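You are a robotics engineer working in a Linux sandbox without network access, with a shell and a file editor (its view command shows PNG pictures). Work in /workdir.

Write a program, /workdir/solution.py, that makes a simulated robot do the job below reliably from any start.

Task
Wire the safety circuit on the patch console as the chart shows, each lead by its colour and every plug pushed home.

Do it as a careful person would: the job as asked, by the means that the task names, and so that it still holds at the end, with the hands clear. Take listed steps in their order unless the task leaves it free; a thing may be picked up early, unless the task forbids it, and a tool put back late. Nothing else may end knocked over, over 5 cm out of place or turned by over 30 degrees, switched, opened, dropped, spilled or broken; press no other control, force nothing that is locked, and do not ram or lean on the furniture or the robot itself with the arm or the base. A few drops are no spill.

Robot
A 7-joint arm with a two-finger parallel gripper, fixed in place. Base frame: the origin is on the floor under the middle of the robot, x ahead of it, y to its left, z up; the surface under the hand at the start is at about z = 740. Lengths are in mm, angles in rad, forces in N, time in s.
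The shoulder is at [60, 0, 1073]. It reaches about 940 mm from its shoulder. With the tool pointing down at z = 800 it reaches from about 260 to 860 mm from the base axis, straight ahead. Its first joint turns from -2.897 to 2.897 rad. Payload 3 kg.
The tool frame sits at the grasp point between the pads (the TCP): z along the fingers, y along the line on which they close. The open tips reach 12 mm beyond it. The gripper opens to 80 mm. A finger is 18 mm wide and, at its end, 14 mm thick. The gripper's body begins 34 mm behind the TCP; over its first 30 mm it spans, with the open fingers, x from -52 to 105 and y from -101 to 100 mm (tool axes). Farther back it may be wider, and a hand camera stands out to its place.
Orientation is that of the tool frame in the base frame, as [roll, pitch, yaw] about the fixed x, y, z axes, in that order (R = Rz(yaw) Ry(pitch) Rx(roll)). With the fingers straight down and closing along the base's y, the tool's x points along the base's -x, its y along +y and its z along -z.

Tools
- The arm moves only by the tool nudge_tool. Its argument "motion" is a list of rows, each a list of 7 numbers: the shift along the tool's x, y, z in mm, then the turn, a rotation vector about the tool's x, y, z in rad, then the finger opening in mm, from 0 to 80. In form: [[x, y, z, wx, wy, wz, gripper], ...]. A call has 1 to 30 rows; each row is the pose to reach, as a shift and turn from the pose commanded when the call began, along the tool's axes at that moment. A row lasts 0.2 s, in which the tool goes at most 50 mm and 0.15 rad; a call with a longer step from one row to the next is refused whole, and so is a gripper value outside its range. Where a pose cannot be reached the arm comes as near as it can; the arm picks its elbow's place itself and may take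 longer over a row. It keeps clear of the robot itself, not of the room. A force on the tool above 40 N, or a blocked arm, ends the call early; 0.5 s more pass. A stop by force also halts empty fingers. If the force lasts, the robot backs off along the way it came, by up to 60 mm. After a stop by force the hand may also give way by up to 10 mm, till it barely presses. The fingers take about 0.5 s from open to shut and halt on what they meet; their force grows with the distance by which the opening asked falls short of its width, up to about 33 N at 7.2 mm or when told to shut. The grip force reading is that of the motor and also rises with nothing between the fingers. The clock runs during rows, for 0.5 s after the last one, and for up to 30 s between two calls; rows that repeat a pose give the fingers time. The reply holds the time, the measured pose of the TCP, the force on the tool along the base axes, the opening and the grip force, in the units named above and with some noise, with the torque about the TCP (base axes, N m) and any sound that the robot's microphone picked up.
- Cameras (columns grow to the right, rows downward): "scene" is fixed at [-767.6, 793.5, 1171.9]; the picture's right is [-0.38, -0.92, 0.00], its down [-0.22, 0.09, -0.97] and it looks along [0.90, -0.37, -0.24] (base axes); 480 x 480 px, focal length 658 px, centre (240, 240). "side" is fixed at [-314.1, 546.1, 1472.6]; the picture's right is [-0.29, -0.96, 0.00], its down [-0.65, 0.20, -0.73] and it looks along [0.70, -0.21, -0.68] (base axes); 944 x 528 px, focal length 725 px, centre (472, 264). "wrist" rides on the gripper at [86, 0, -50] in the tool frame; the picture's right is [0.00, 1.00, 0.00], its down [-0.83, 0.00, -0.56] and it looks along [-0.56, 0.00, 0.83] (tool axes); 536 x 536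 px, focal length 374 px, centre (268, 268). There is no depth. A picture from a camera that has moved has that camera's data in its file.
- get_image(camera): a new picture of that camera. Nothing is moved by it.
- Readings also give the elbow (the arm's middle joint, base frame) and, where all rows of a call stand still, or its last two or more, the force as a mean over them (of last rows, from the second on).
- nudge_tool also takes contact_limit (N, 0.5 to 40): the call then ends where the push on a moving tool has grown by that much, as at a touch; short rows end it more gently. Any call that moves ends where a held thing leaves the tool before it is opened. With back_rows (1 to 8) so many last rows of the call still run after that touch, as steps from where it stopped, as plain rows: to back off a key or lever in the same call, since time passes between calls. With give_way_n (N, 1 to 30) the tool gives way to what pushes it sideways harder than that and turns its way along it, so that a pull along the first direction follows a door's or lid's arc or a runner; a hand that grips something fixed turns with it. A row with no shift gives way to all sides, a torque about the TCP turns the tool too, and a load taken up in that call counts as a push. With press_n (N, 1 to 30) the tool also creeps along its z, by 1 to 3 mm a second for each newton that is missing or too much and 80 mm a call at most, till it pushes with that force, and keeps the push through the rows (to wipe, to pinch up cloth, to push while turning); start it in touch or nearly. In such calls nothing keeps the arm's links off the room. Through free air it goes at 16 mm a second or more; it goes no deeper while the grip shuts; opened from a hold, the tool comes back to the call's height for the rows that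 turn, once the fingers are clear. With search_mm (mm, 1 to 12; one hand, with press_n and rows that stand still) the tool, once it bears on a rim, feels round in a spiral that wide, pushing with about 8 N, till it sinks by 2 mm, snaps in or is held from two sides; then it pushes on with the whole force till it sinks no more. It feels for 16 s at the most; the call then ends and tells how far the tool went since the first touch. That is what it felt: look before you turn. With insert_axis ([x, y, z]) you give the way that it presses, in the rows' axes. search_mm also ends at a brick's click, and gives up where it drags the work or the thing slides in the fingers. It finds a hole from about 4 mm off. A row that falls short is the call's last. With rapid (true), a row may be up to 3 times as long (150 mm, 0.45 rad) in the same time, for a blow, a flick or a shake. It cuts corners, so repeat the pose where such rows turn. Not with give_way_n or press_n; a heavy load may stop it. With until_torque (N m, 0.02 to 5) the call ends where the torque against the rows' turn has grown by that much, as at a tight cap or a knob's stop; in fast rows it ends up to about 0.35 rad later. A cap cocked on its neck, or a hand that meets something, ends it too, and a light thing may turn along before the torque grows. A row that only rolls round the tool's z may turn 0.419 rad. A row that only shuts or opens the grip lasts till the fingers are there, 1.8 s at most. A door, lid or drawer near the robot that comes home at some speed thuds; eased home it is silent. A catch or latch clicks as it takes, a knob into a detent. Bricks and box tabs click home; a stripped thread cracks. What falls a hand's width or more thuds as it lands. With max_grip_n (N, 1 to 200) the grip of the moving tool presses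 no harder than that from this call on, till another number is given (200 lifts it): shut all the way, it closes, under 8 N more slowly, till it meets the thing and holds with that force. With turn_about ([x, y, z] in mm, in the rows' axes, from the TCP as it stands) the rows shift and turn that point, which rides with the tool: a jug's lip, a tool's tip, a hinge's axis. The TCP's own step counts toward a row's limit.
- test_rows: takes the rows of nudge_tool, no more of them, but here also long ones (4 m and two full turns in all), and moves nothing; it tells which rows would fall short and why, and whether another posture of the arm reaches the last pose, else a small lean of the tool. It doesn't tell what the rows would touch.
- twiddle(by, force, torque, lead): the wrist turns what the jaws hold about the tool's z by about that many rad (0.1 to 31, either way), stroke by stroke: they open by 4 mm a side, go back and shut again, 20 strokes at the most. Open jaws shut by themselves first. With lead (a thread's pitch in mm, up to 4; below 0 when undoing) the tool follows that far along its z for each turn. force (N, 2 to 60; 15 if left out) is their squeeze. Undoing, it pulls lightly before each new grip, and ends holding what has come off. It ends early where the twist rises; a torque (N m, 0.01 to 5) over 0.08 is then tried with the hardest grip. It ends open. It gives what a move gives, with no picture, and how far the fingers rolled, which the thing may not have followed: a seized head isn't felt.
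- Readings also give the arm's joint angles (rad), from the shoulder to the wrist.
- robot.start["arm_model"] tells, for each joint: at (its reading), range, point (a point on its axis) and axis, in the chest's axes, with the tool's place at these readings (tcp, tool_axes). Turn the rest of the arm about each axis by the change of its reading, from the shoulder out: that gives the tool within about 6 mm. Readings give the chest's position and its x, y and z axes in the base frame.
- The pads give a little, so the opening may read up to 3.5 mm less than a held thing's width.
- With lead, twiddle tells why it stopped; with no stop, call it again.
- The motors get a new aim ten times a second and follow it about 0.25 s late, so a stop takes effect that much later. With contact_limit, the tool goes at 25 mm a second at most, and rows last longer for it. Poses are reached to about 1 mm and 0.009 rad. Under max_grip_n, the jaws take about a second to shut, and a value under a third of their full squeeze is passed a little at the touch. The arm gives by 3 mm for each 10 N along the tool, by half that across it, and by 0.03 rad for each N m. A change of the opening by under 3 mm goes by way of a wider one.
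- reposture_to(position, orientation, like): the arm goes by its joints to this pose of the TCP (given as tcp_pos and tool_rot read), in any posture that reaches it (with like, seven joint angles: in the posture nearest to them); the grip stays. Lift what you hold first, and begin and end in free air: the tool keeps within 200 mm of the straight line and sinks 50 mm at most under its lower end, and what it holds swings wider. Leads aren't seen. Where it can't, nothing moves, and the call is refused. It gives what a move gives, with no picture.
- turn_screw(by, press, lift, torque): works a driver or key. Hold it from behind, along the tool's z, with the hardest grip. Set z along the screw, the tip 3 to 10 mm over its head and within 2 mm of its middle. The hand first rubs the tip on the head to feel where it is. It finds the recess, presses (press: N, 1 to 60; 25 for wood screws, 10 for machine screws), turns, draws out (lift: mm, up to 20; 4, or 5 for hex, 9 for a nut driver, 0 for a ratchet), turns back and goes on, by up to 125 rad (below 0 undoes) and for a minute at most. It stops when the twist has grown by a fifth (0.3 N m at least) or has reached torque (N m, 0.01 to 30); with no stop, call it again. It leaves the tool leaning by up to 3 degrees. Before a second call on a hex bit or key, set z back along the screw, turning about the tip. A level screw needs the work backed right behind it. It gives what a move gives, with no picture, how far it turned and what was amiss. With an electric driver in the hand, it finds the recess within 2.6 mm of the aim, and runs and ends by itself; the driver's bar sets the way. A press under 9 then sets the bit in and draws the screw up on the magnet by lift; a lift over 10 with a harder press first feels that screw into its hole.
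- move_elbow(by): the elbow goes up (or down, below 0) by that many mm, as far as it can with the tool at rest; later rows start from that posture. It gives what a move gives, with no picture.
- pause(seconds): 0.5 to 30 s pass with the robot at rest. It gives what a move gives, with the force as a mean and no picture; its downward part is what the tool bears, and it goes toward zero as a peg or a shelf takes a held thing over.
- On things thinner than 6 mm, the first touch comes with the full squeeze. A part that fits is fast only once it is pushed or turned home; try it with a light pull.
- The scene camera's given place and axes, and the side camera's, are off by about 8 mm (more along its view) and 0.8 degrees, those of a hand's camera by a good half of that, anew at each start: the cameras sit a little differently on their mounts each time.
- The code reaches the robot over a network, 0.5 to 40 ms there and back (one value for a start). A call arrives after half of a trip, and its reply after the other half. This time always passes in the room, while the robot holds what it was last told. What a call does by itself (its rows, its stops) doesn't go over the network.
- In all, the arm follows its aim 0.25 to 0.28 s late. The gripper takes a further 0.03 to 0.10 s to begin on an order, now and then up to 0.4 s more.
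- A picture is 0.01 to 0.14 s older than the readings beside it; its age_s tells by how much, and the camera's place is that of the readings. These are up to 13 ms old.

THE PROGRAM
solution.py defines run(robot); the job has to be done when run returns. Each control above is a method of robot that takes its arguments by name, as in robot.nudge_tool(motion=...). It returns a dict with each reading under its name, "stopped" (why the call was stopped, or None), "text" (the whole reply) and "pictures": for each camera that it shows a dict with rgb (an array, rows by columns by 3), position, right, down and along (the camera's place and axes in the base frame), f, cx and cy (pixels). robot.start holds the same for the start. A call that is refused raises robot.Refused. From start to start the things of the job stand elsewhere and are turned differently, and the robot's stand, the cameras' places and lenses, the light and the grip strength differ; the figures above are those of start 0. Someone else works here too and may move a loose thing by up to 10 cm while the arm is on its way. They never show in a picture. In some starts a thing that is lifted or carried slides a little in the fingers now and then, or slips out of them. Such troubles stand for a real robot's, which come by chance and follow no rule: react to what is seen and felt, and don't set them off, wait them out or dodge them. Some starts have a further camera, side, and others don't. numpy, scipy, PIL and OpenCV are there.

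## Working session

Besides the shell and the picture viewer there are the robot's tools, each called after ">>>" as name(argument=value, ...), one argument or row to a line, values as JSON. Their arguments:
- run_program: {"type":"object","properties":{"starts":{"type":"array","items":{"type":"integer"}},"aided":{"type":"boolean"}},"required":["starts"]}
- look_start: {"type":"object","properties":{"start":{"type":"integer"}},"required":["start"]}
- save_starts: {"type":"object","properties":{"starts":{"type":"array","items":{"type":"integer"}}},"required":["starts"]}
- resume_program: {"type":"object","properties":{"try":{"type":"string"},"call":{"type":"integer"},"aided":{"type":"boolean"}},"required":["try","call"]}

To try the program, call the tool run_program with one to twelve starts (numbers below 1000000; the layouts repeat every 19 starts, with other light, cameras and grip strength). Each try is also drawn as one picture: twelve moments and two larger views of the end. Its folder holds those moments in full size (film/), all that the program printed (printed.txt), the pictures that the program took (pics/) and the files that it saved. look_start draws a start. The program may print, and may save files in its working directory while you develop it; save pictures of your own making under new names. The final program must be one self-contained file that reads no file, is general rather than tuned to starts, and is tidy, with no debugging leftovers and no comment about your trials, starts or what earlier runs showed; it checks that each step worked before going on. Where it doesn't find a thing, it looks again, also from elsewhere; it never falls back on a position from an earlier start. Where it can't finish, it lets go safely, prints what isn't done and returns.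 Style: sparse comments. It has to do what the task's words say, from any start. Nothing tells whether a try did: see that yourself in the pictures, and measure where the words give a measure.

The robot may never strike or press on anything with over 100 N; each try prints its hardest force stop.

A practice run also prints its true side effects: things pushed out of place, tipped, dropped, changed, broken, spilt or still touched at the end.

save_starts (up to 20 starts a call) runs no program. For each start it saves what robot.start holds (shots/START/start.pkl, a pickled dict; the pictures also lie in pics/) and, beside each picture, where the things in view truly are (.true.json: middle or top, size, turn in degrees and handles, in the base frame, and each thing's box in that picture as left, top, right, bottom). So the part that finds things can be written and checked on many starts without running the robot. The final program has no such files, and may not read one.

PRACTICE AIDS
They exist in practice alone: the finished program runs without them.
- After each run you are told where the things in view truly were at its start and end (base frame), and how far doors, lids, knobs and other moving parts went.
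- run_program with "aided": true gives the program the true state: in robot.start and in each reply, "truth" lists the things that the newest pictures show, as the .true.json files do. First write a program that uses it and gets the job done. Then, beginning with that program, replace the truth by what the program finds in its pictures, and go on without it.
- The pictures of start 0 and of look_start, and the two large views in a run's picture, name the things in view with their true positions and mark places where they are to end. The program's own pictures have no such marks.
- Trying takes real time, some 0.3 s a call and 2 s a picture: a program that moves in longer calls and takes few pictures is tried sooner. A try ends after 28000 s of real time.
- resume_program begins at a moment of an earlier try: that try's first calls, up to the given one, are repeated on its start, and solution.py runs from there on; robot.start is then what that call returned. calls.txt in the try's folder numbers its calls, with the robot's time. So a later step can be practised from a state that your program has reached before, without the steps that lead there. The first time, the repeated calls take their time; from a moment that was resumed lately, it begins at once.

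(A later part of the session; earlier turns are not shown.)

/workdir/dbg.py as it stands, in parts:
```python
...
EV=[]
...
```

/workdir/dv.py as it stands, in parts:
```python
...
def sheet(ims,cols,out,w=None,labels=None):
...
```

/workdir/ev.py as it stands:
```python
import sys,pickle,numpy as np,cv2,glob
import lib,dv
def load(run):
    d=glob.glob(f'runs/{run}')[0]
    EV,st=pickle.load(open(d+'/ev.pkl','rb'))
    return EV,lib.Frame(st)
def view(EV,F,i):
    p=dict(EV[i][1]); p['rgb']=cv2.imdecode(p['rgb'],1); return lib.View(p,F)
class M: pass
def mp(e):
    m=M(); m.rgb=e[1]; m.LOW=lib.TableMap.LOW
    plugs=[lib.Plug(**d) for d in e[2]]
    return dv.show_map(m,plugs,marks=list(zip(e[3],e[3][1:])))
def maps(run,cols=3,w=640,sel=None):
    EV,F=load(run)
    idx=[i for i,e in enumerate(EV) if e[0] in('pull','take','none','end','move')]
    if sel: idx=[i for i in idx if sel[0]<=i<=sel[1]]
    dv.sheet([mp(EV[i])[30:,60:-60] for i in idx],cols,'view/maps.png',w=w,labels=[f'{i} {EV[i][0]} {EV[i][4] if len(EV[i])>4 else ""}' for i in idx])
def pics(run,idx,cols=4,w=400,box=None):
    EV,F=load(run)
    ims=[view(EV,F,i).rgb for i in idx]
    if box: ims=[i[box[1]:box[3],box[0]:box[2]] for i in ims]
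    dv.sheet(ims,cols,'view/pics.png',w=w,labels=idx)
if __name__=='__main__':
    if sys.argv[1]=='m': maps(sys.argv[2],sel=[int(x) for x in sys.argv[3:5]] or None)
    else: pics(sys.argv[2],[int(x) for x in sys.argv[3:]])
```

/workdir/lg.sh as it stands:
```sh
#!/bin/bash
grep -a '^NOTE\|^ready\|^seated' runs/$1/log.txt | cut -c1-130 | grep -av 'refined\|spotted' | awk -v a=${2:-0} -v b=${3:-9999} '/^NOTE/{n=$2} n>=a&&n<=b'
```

View /workdir/view/maps.png

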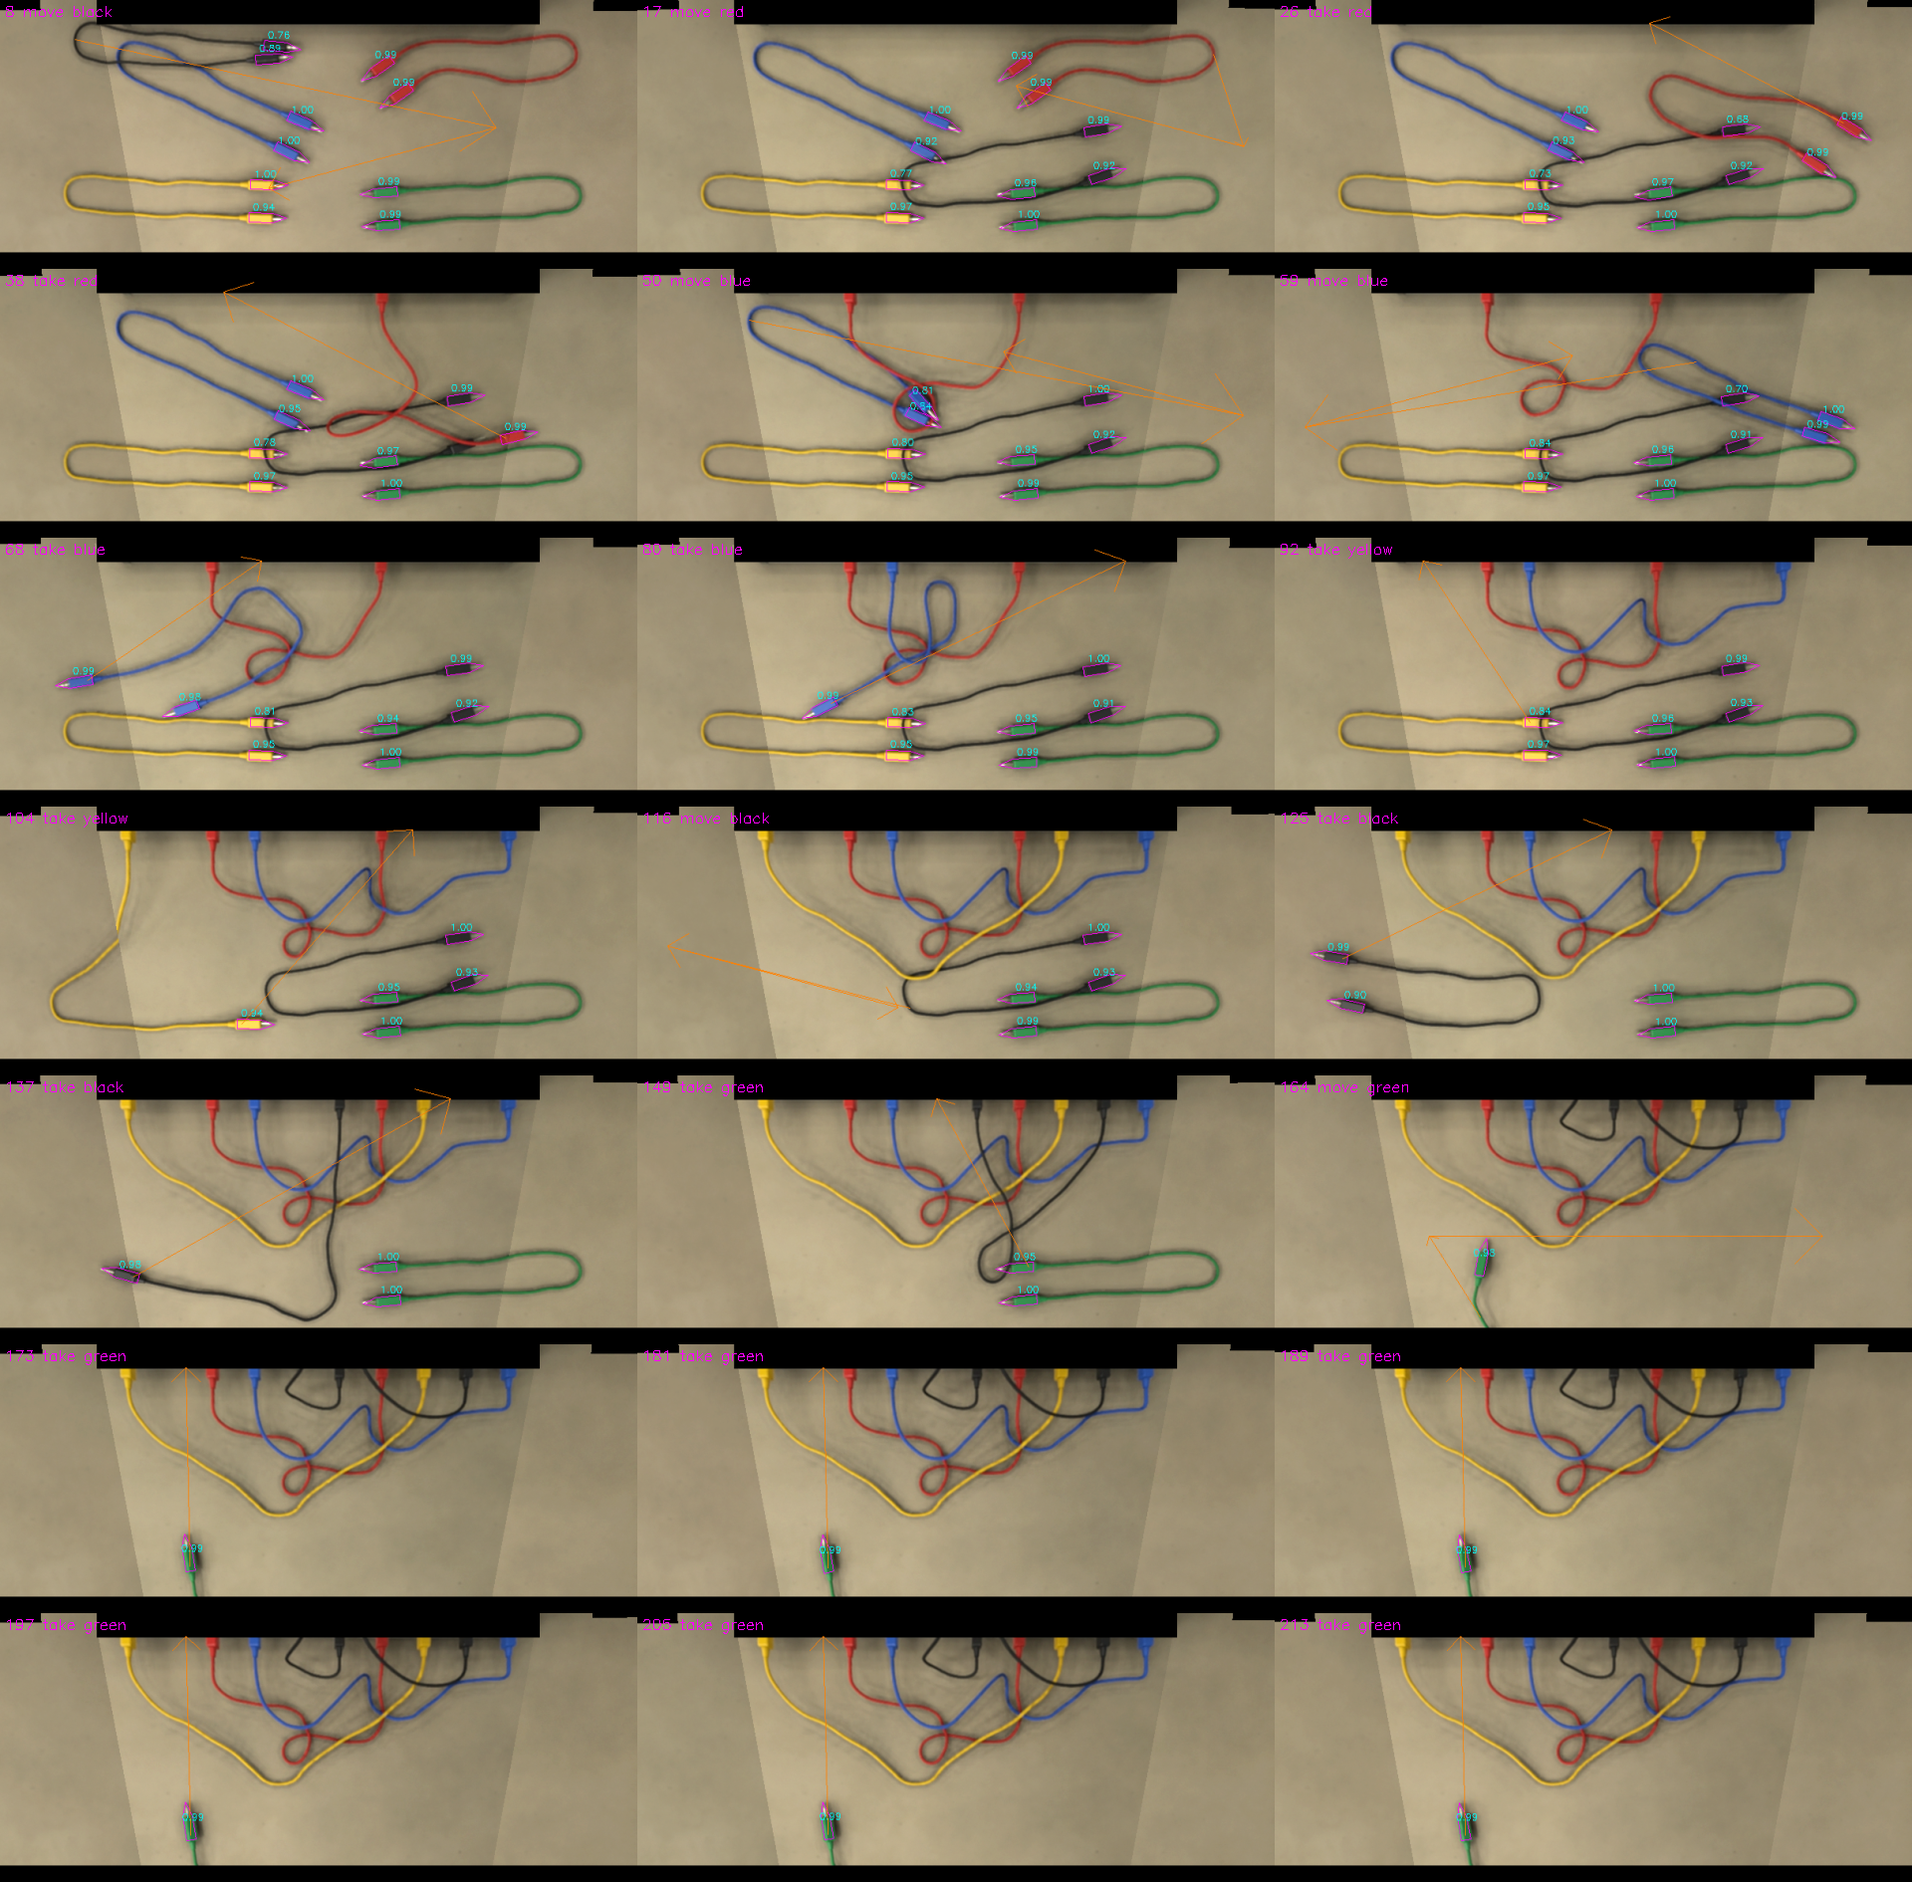

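```bash
cd /workdir && python ev.py p 013_start29 150 152 153 154 155 156 158 161 165 168 174 176; cp view/pics.png view/p29.png;  ./lg.sh 013_start22 | grep -v '^ready\|^seated' | awk '{printf "%s; ", $0}' | sed 's/NOTE //g; s/heard: //g; s/  */ /g'; python ev.py m 013_start22 60 400
```

```text
7 move black; 16 move red; 25 take red; 33 pushed [-26.26 0.12 10.92] snap; 37 take red; 45 pushed [-26.37 0.22 13.72] snap; 49 take green; 57 pushed [-29.06 0.32 10.72] snap; 61 take green; 69 pushed [-27.62 0.32 11.42] snap; 73 move yellow; 82 take yellow; 90 pushed [-26.31 0.32 10.82] snap; 94 move yellow; 99 trouble the lead is caught; 103 move yellow; 112 take yellow; 120 pushed [-29.47 0.42 13.62] ; 122 pushed [-29.07 0.42 11.12] ; 123 trouble the plug didn't snap home; 124 hooked; 126 hooked; 131 move yellow; 135 trouble the cable was missed; 139 move yellow; 148 move yellow; 157 move black; 166 move black; 175 move blue; 184 move blue; 193 move blue; 202 take blue; 205 trouble the plug has moved; 209 take blue; 217 pushed [-25.72 0.32 11.22] snap; 221 move blue; 230 take blue; 238 pushed [-24.1 0.42 10.62] snap; 242 take black; 250 pushed [-26.75 0.42 14.32] snap; 254 take black; 262 pushed [-30.41 0.02 13.42] ; 264 pushed [-31.01 0.32 11.32] ; 265 trouble the plug didn't snap home; 269 take black; 277 pushed [-27.81 0.82 11.72] ; 279 pushed [-28.41 0.42 11.52] ; 280 trouble the plug didn't snap home; 284 move black; 293 take black; 301 search; 302 pushed [-31.51 0.52 13.62] ; 304 pushed [-29.21 -0.08 10.72] ; 305 trouble the plug didn't snap home; 309 take black; 317 search; 318 pushed [-28.41 0.42 12.62] ; 320 pushed [-28.11 0.12 11.12] ; 321 trouble the plug didn't snap home; 325 move yellow; 334 move black; 343 take yellow; 346 trouble the plug is covered; 350 take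 yellow; 354 trouble the lead is caught; 355 hooked; 360 take black; 368 pushed [-28.51 0.32 9.52] ; 370 pushed [-26.01 0.02 10.82] snap; 374 take yellow; 379 trouble the lead is caught; 383 move yellow; 392 take yellow; 400 pushed [-26.67 0.12 10.52] snap; 404 none; 408 pushed [-27.96 0.32 11.02] snap; 412 none; 415 end; 
```

View /workdir/view/p29.png

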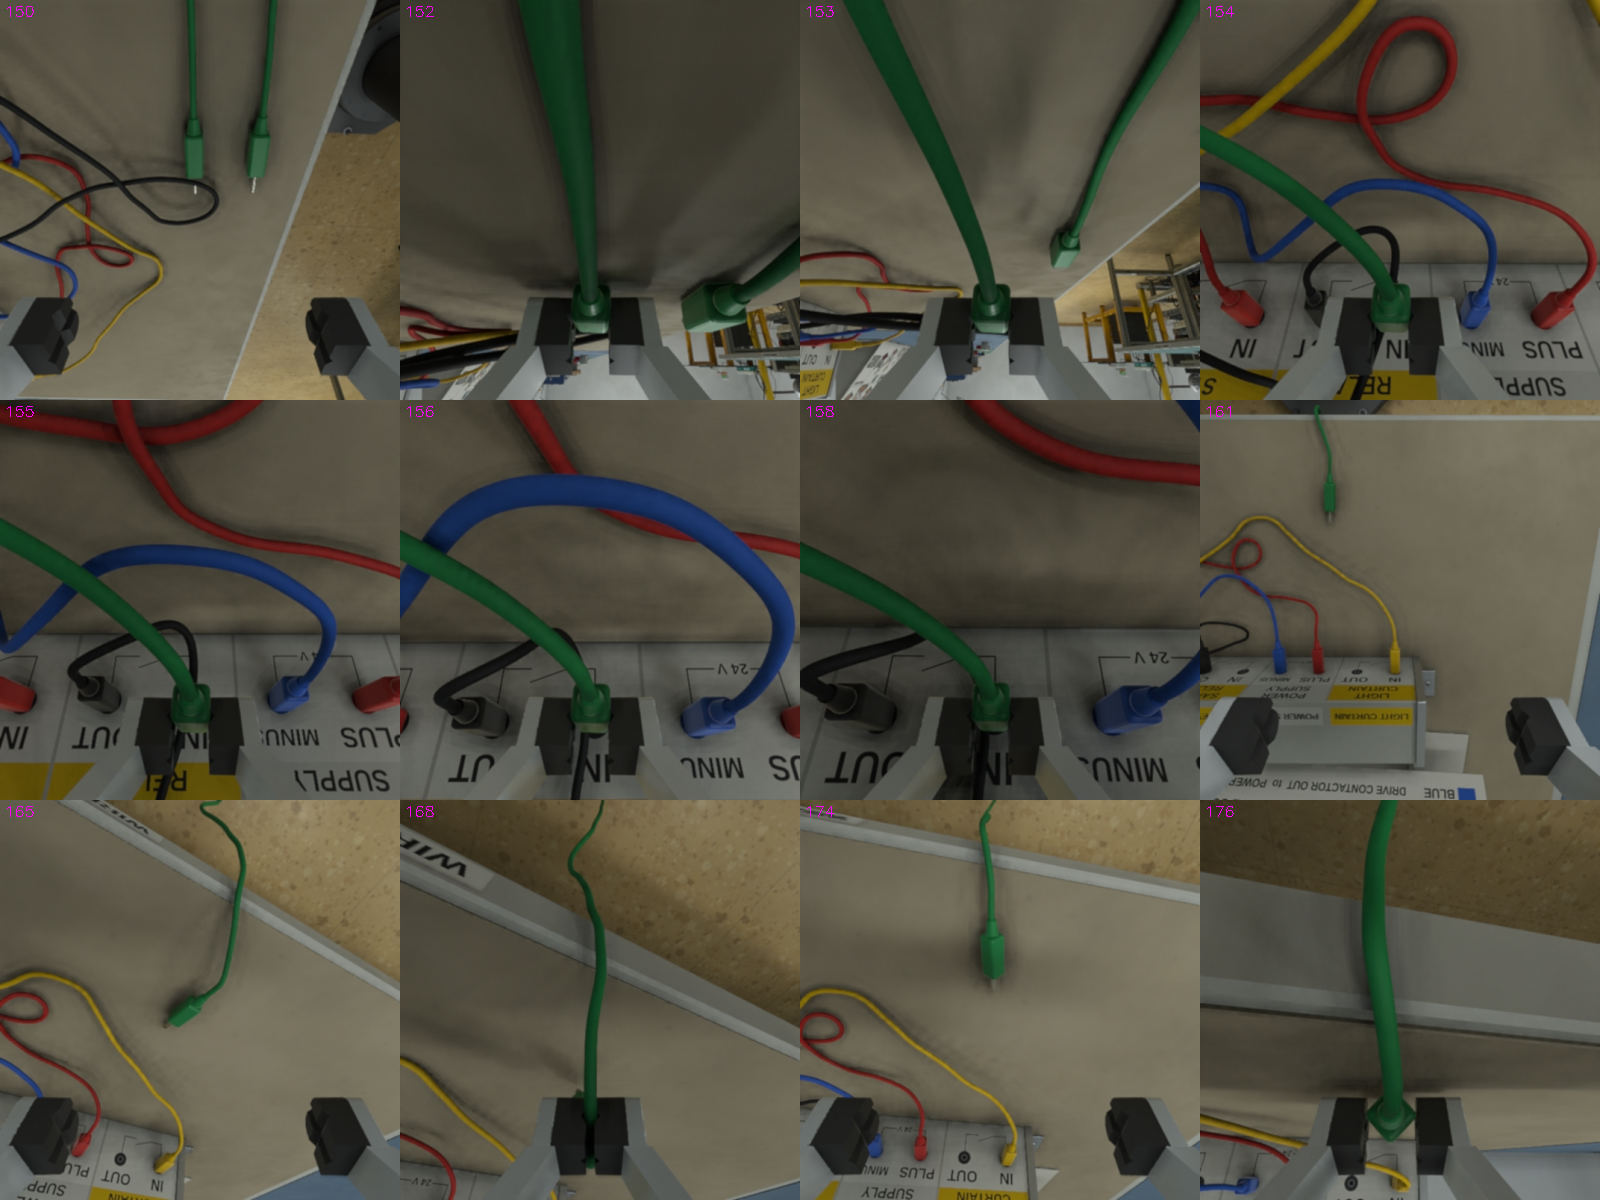

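```bash
cd /workdir && grep -a -A14 'NOTE 151' runs/013_start29/log.txt | cut -c1-110; python ev.py m 013_start22 60 330
```

```text
NOTE 151 refined [-0.02 -0.99  0.  ] 0.3 0.85
grip Grip(place=array([-214.22,  -94.03,   17.  ]), yaw=np.float64(1.6354859569725892), tilt=np.float64(0.4363
  . go t=867.1 [-212.1 -114.1   61.9] y=94 t=25.1 e=[ 0.8  0.8 -0.1] 0.3 F=[ 0.6 -0.6  0.7] w=24.4 q=[ 0.37  0
  . go t=868.5 [-213.4 -101.    32.9] y=94 t=25.0 e=[0.4 0.  0.9] 0.2 F=[0.6 0.8 0.4] w=24.4 q=[ 0.38  0.47  0
  . go t=869.4 [-213.6 -101.2   31.8] y=94 t=25.0 e=[ 0.2 -0.2 -0.2] 0.1 F=[-0.1  0.3  0. ] w=24.4 q=[ 0.38  0
  . go t=870.9 [-214.3  -96.3   20.4] y=94 t=25.0 e=[-0.1 -0.8  0.4] 0.1 F=[ 0.4 -0.4  0.6] w=24.4 q=[ 0.38  0
  . go t=872.6 [-214.9  -93.2   17.2] y=94 t=25.0 e=[-0.7  0.8  0.2] 0.1 F=[-0.4  0.1 -0.4] w=24.4 q=[ 0.38  0
  . go t=873.9 [-214.8  -93.4   17.1] y=94 t=25.0 e=[ 0.1 -0.1 -0.1] 0.1 F=[-0.7  0.   1.2] w=11.3 q=[ 0.38  0
  pic 152
  . go t=875.9 [-212.8 -128.3   22.8] y=94 t=25.0 e=[-0.3 -0.  -1.3] 0.1 F=[0.4 0.1 0.2] w=11.3 q=[ 0.34  0.51
  . go t=878.1 [-211.9 -146.7   58.4] y=94 t=25.0 e=[-0.3 -0.2 -3.6] 0.1 F=[-0.1  0.6  0.2] w=11.2 q=[ 0.32  0
  pic 153
  . go t=879.4 [-212.3 -146.2   79.4] y=94 t=25.0 e=[-0.4  0.6  1.4] 0.1 F=[ 0.3  0.4 -0.5] w=11.2 q=[ 0.31  0
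  . go t=888.2 [-98.   23.7  81.8] y=0 t=14.0 e=[ 1.  -0.8  3.8] 0.2 F=[ 0.3  0.7 -0.6] w=11.2 q=[ 1.36  0.54 
  pic 154
```

View /workdir/view/maps.png

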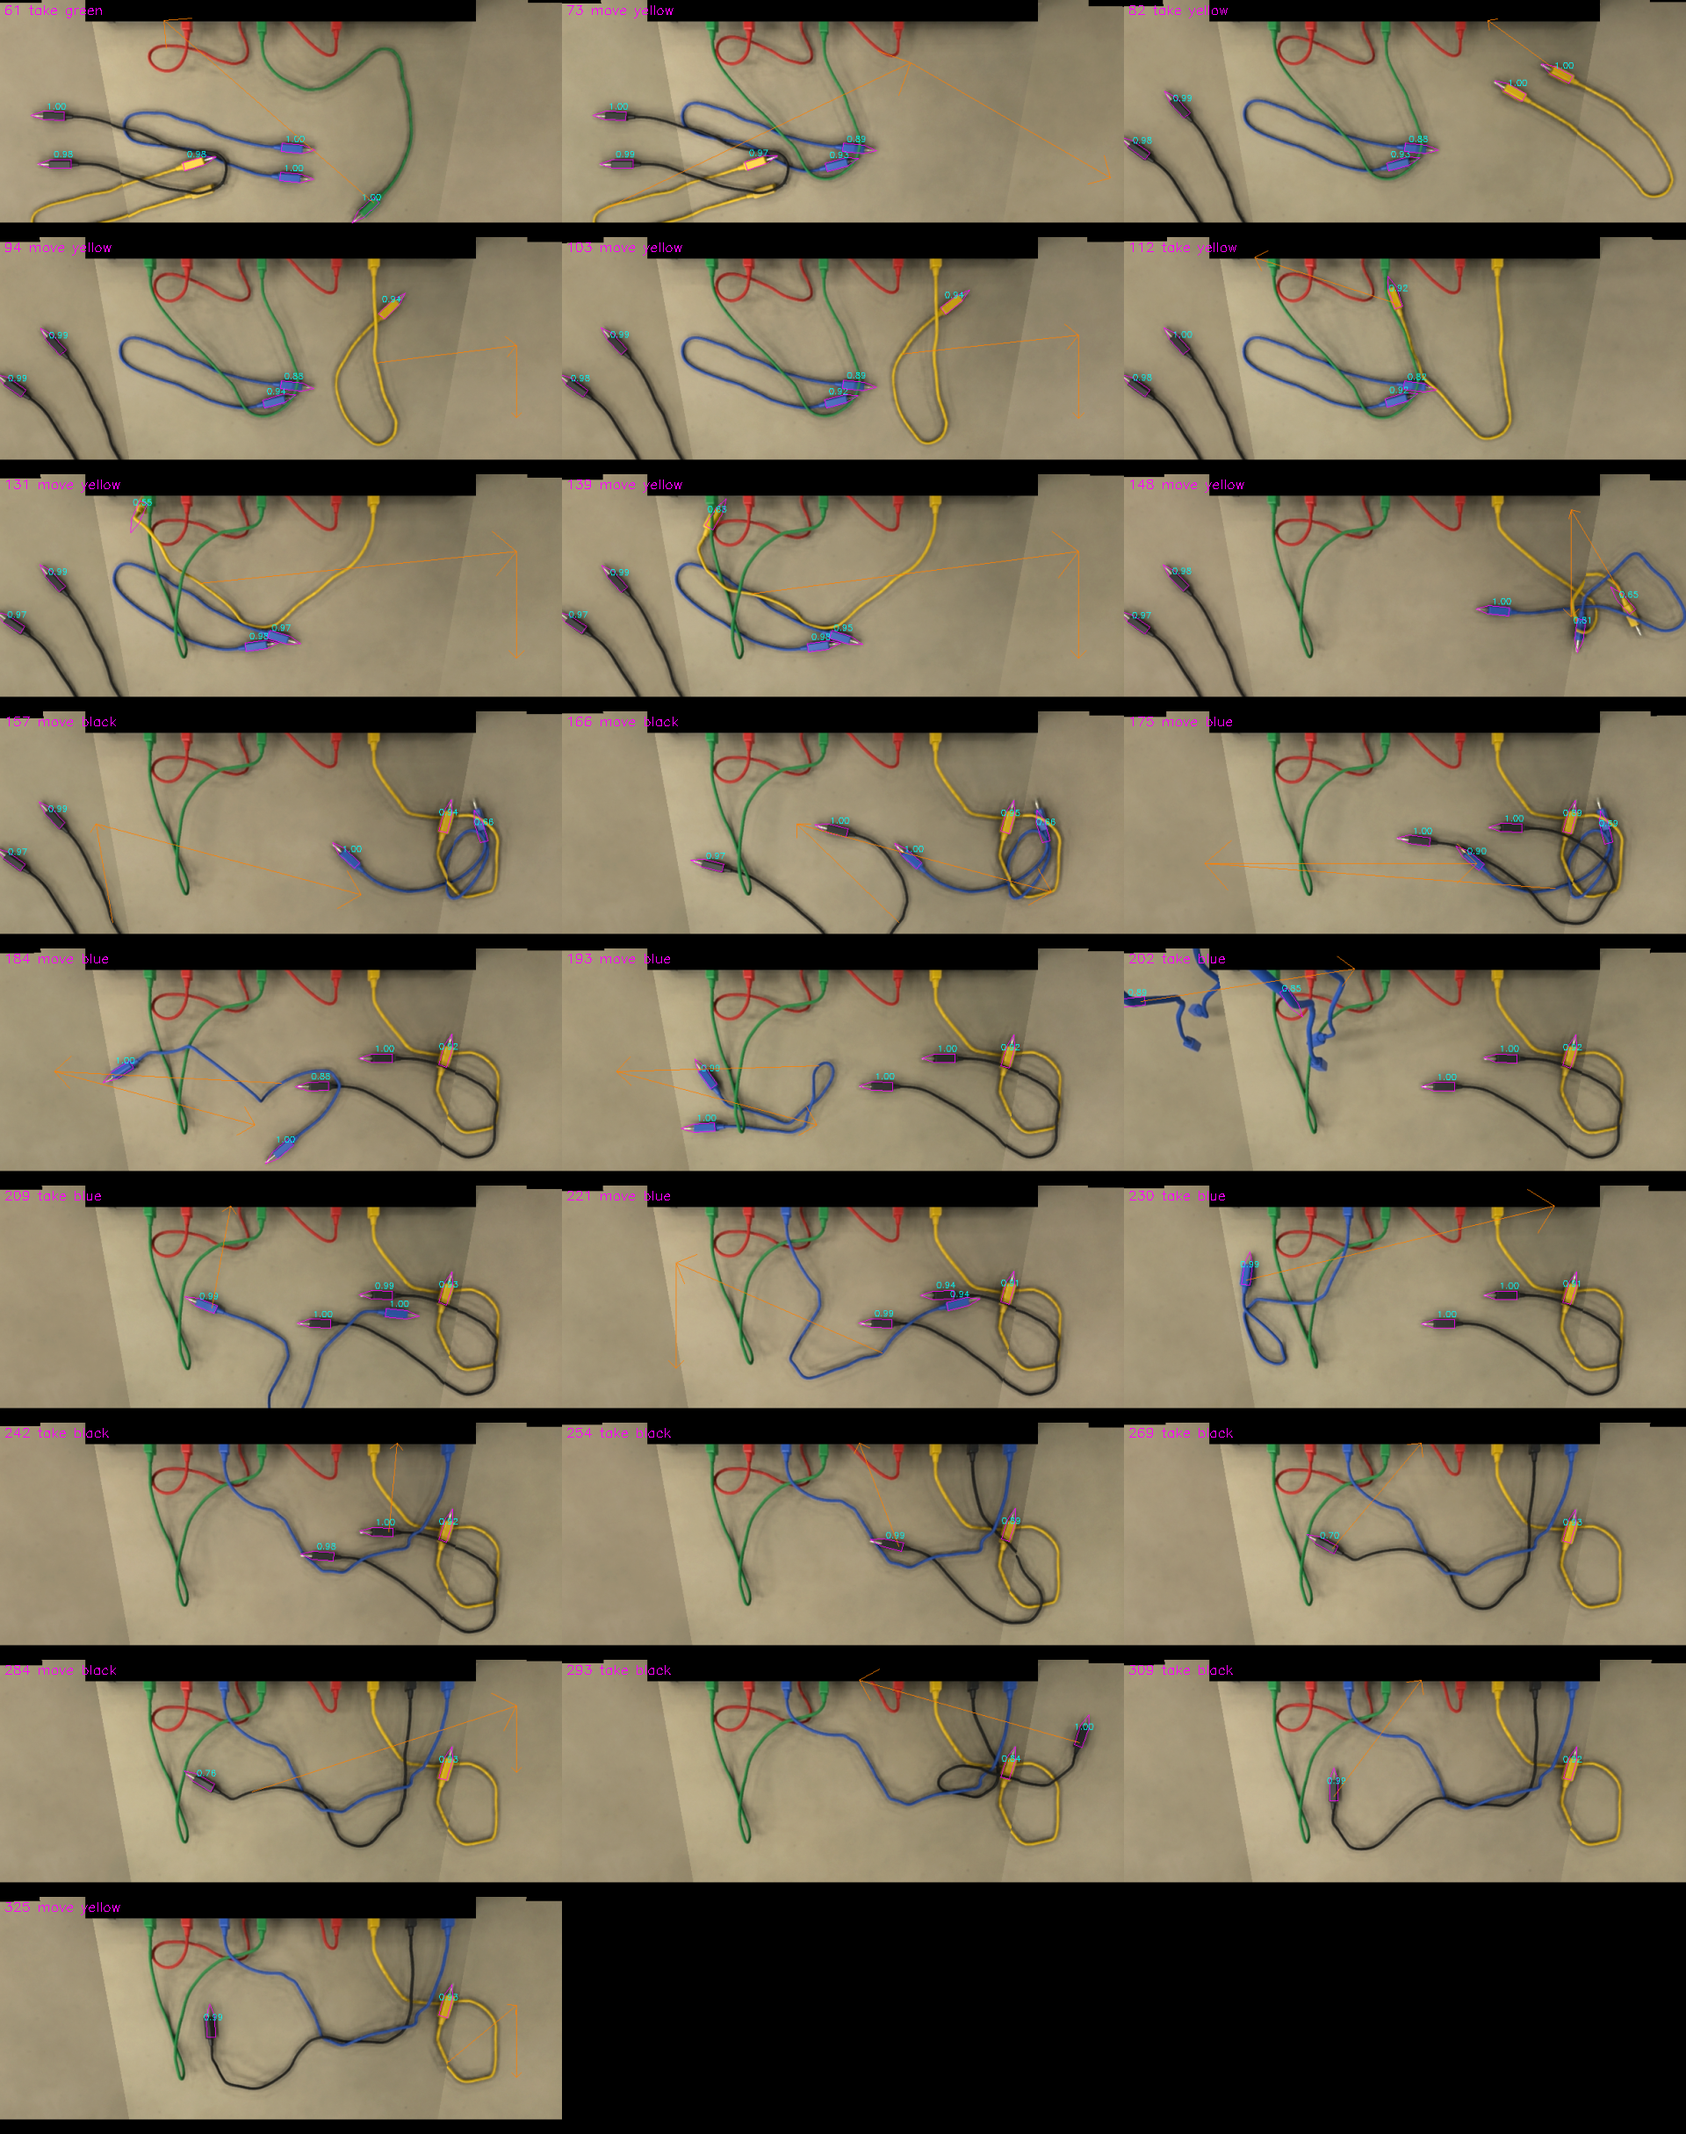

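```bash
cd /workdir && cat > mx.py <<'EOF'
import sys,ev,dv
ims,lab=[],[]
for arg in sys.argv[1:]:
    run,idx=arg.split(':'); EV,F=ev.load(run)
    for i in map(int,idx.split(',')):
        e=EV[i]
        ims.append(ev.view(EV,F,i).rgb if e[0]=='pic' else ev.mp(e)[30:,160:-160]); lab.append(f'{run[9:]}:{i} {e[4] if e[0]!="pic" and len(e)>4 else ""}')
import numpy as np,cv2
def fit(im):
    s=400/im.shape[1]; im=cv2.resize(im,None,fx=s,fy=s,interpolation=cv2.INTER_AREA); out=np.zeros((400,400,3),np.uint8); out[:im.shape[0],:im.shape[1]]=im[:400,:400]; return out
dv.sheet([fit(i) for i in ims],5,'view/pics.png',w=360,labels=lab)
EOF
./lg.sh 013_start31 | grep -v '^ready\|^seated' | awk '{printf "%s; ", $0}' | sed 's/NOTE //g; s/heard: //g; s/  */ /g'; python mx.py 013_start22:25,29,30,32,37,38,41,42,44,49,53,54,56,112,116,117,119,258,259,261
```

```text
7 move black; 16 take black; 24 search; 25 pushed [-25.88 0.77 9.5 ] snap; 29 take black; 37 pushed [-25.31 1.3 9. ] snap; 41 take blue; 49 pushed [-23.88 1.12 10.9 ] snap; 53 take blue; 58 trouble the lead is caught; 62 take blue; 65 trouble the plug has moved; 69 take blue; 77 pushed [-36.11 1.83 13.2 ] ; 78 trouble the plug didn't snap home; 82 take blue; 90 pushed [-28.33 1.26 11.4 ] ; 92 pushed [-27.41 -0.09 10.9 ] snap; 96 move yellow; 105 move yellow; 114 take yellow; 122 pushed [-26.56 0.94 11.4 ] snap; 126 take yellow; 134 pushed [-30.07 0.86 11. ] snap; 138 move red; 147 move green; 156 move green; 165 move red; 169 trouble the cable was missed; 173 move green; 182 move red; 191 take red; 199 search; 200 pushed [-44.06 -4.86 9.7 ] ; 201 trouble the plug didn't snap home; 205 take green; 213 pushed [-27.39 0.79 10.6 ] snap; 217 take green; 225 pushed [-28.09 0.82 9.8 ] snap; 229 take red; 237 pushed [-27.93 1.06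 11. ] snap; 241 move red; 246 trouble the lead is caught; 250 take red; 258 search; 259 pushed [-31.02 1.23 13.3 ] snap; 263 none; 266 end; 
```

View /workdir/view/pics.png

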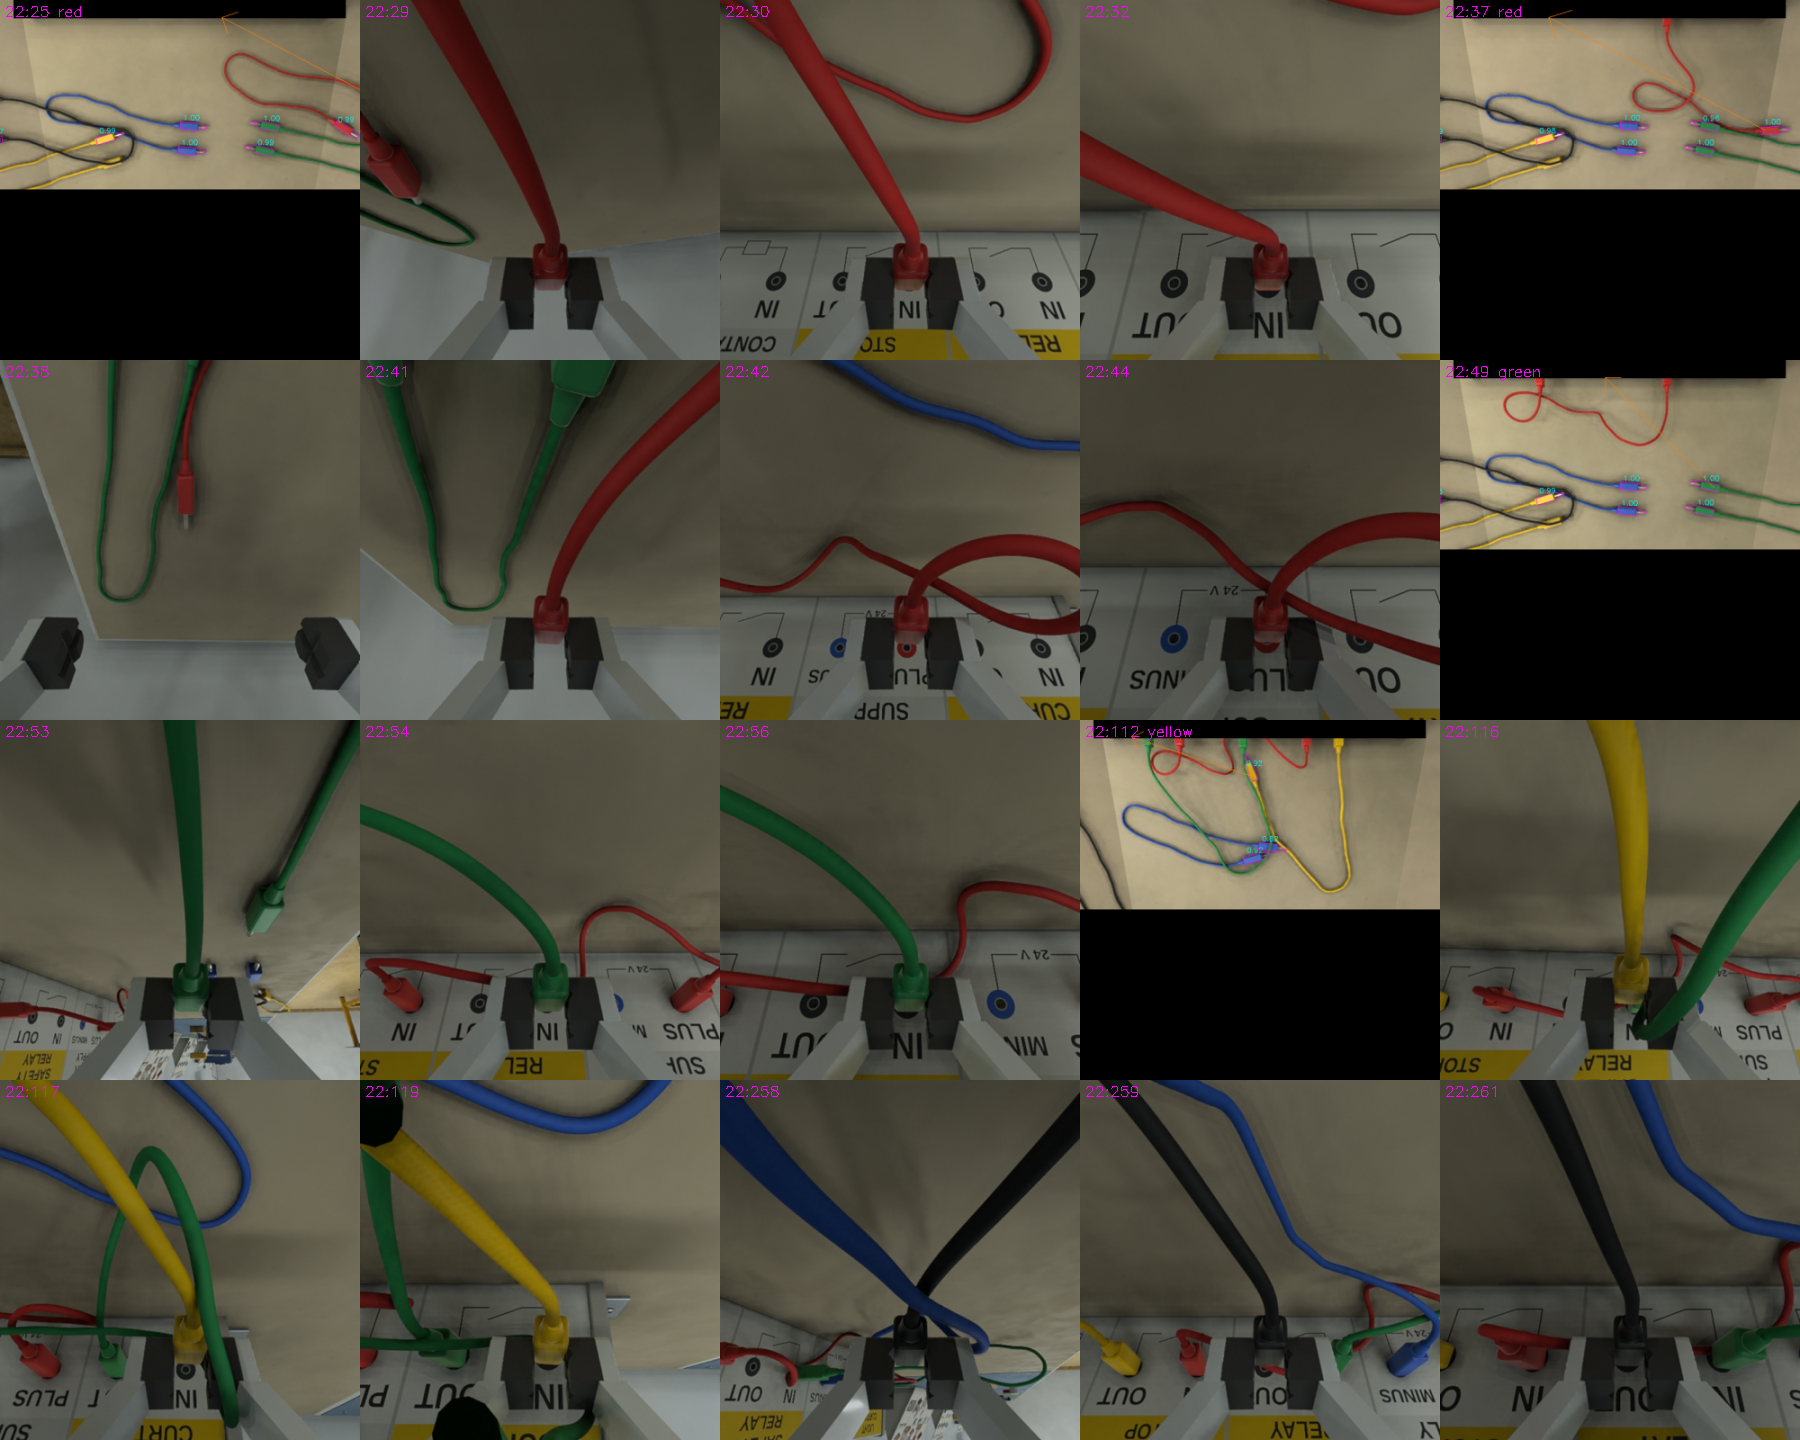

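```bash
cd /workdir && grep -a -A22 'NOTE 167' runs/013_start29/log.txt | cut -c1-100,165-260; grep -a -B2 -A8 'NOTE 112' runs/013_start22/log.txt | grep -av '^  ' | sed 's/np.float64//g' | cut -c1-220;  grep -a -B2 -A8 'NOTE 254' runs/013_start22/log.txt | grep -av '^  ' | sed 's/np.float64//g' | cut -c1-220; python mx.py 013_start31:53,54,57,62,69,70,73,74,76,82,191,192,195,196,198,250,251,254,255,257
```

```text
NOTE 167 spotted [ 3.55 -4.98 15.5 ] 0.63
  . go t=944.2 [-279.3  136.2   60.2] y=29 t=7.8 e=[ 0.   1.  -1.8] 0.4 F=[-1.  -0.4  0.2] w=16.0 q=
  . go t=945.5 [-275.5  137.    34.1] y=29 t=7.8 e=[ 0.5 -0.1 -0.4] 0.2 F=[ 0.4 -0.3  0.6] w=16.0 q=
  . go t=946.4 [-275.5  136.9   34.7] y=30 t=8.3 e=[ 0.5 -0.2  0.2] 0.5 F=[-0.8  1.  -0.5] w=16.0 q=
  . go t=947.9 [-275.1  137.1   22.4] y=30 t=8.3 e=[-0.6 -0.9 -0.1] 0.2 F=[ 0.7 -0.3 -0.4] w=16.0 q=
  . go t=949.5 [-274.1  138.5   19.4] y=30 t=8.3 e=[-0.   0.4 -0.1] 0.2 F=[0.7 0.4 0. ] w=16.0 q=[ 1
  . go t=950.8 [-273.7  138.8   19.6] y=30 t=8.3 e=[0.4 0.3 0.2] 0.2 F=[-0.1  0.1  0. ] w=2.8 q=[ 1.
  . go t=953.0 [-278.5  135.8   62.6] y=29 t=8.0 e=[0.8 0.6 0.6] 0.3 F=[-0.8 -0.8 -0.7] w=2.8 q=[ 0.
  pic 168
  . go t=956.3 [-273.3  136.6  129.4] y=29 t=-0.1 e=[ 0.8 -1.6 -0.6] 0.2 F=[-0.8  0.1  0.2] w=2.8 q=
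  . go t=968.3 [-272.5  137.7  406.9] y=29 t=-0.1 e=[   1.6   -0.4 -153.1] 0.2 F=[ 0.1  0.1 -1.5] w=ow 7: the force on the tool changed by as much as was asked; the commanded pose now lies on the 
  . go t=980.0 [-278.3  139.1  129.9] y=29 t=-0.1 e=[-4.2  1.  -0.1] 0.2 F=[ 0.   0.7 -1. ] w=2.8 q=
  . go t=983.3 [-280.7  135.2   62.7] y=29 t=7.8 e=[-1.4 -0.   0.7] 0.2 F=[ 0.1 -0.1  0.7] w=2.8 q=[
  . go t=984.4 [-280.7  135.    62.2] y=29 t=7.7 e=[-0.  -0.1 -0.5] 0.1 F=[ 0.2 -0.1 -0.1] w=16.0 q=
NOTE 169 trouble the lead is caught
  . go t=992.4 [-280.8  132.3  248.6] y=29 t=0.4 e=[-0.1 -2.8 -1.4] 0.5 F=[-0.2  0.2  0.3] w=16.0 q=
  . go t=994.1 [-111.5  219.9  288.8] y=-0 t=-20.3 e=[ 0.5 -0.1 -1.2] 0.3 F=[-0.4 -0.8 -0.8] w=79.8 
  pic 170
  . go t=996.0 [-109.8    0.1  288.2] y=0 t=-19.5 e=[ 2.2  0.1 -1.8] 0.5 F=[ 0.3 -0.1 -0.5] w=79.8 q
  pic 171
  . go t=998.1 [-113.9 -220.1  289.5] y=0 t=-20.1 e=[-1.9 -0.1 -0.5] 0.4 F=[ 0.4 -0.6  0. ] w=79.8 q
  pic 172
order [('green', np.float64(-649.0), set())]
order [('yellow', (-619.0), set()), ('blue', (174.0), {'green'}), ('black', (267.0), set())]
ready yellow [(45, [-58.0, 13.0], 0.92)]
NOTE 112 take yellow
NOTE 114 refined [-3.18  0.51  0.  ] 2.7 0.97
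grip Grip(place=array([-69.62,  10.4 ,  20.  ]), yaw=(0.09344997543751082), tilt=(0.4363323129985824), opening=(30.791991717033), cost=(58.67457120779966))
order [('black', (-547.0), {'blue'}), ('yellow', (256.0), set())]
ready black [(48, [-147.0, -72.0], 0.99)]
NOTE 254 take black
NOTE 256 refined [-0.23 -0.04  0.  ] 1.8 0.93
grip Grip(place=array([-148.84,  -80.9 ,   20.  ]), yaw=(1.235912288830985), tilt=(0.4363323129985824), opening=(27.20982923367603), cost=(47.218971272302305))
```

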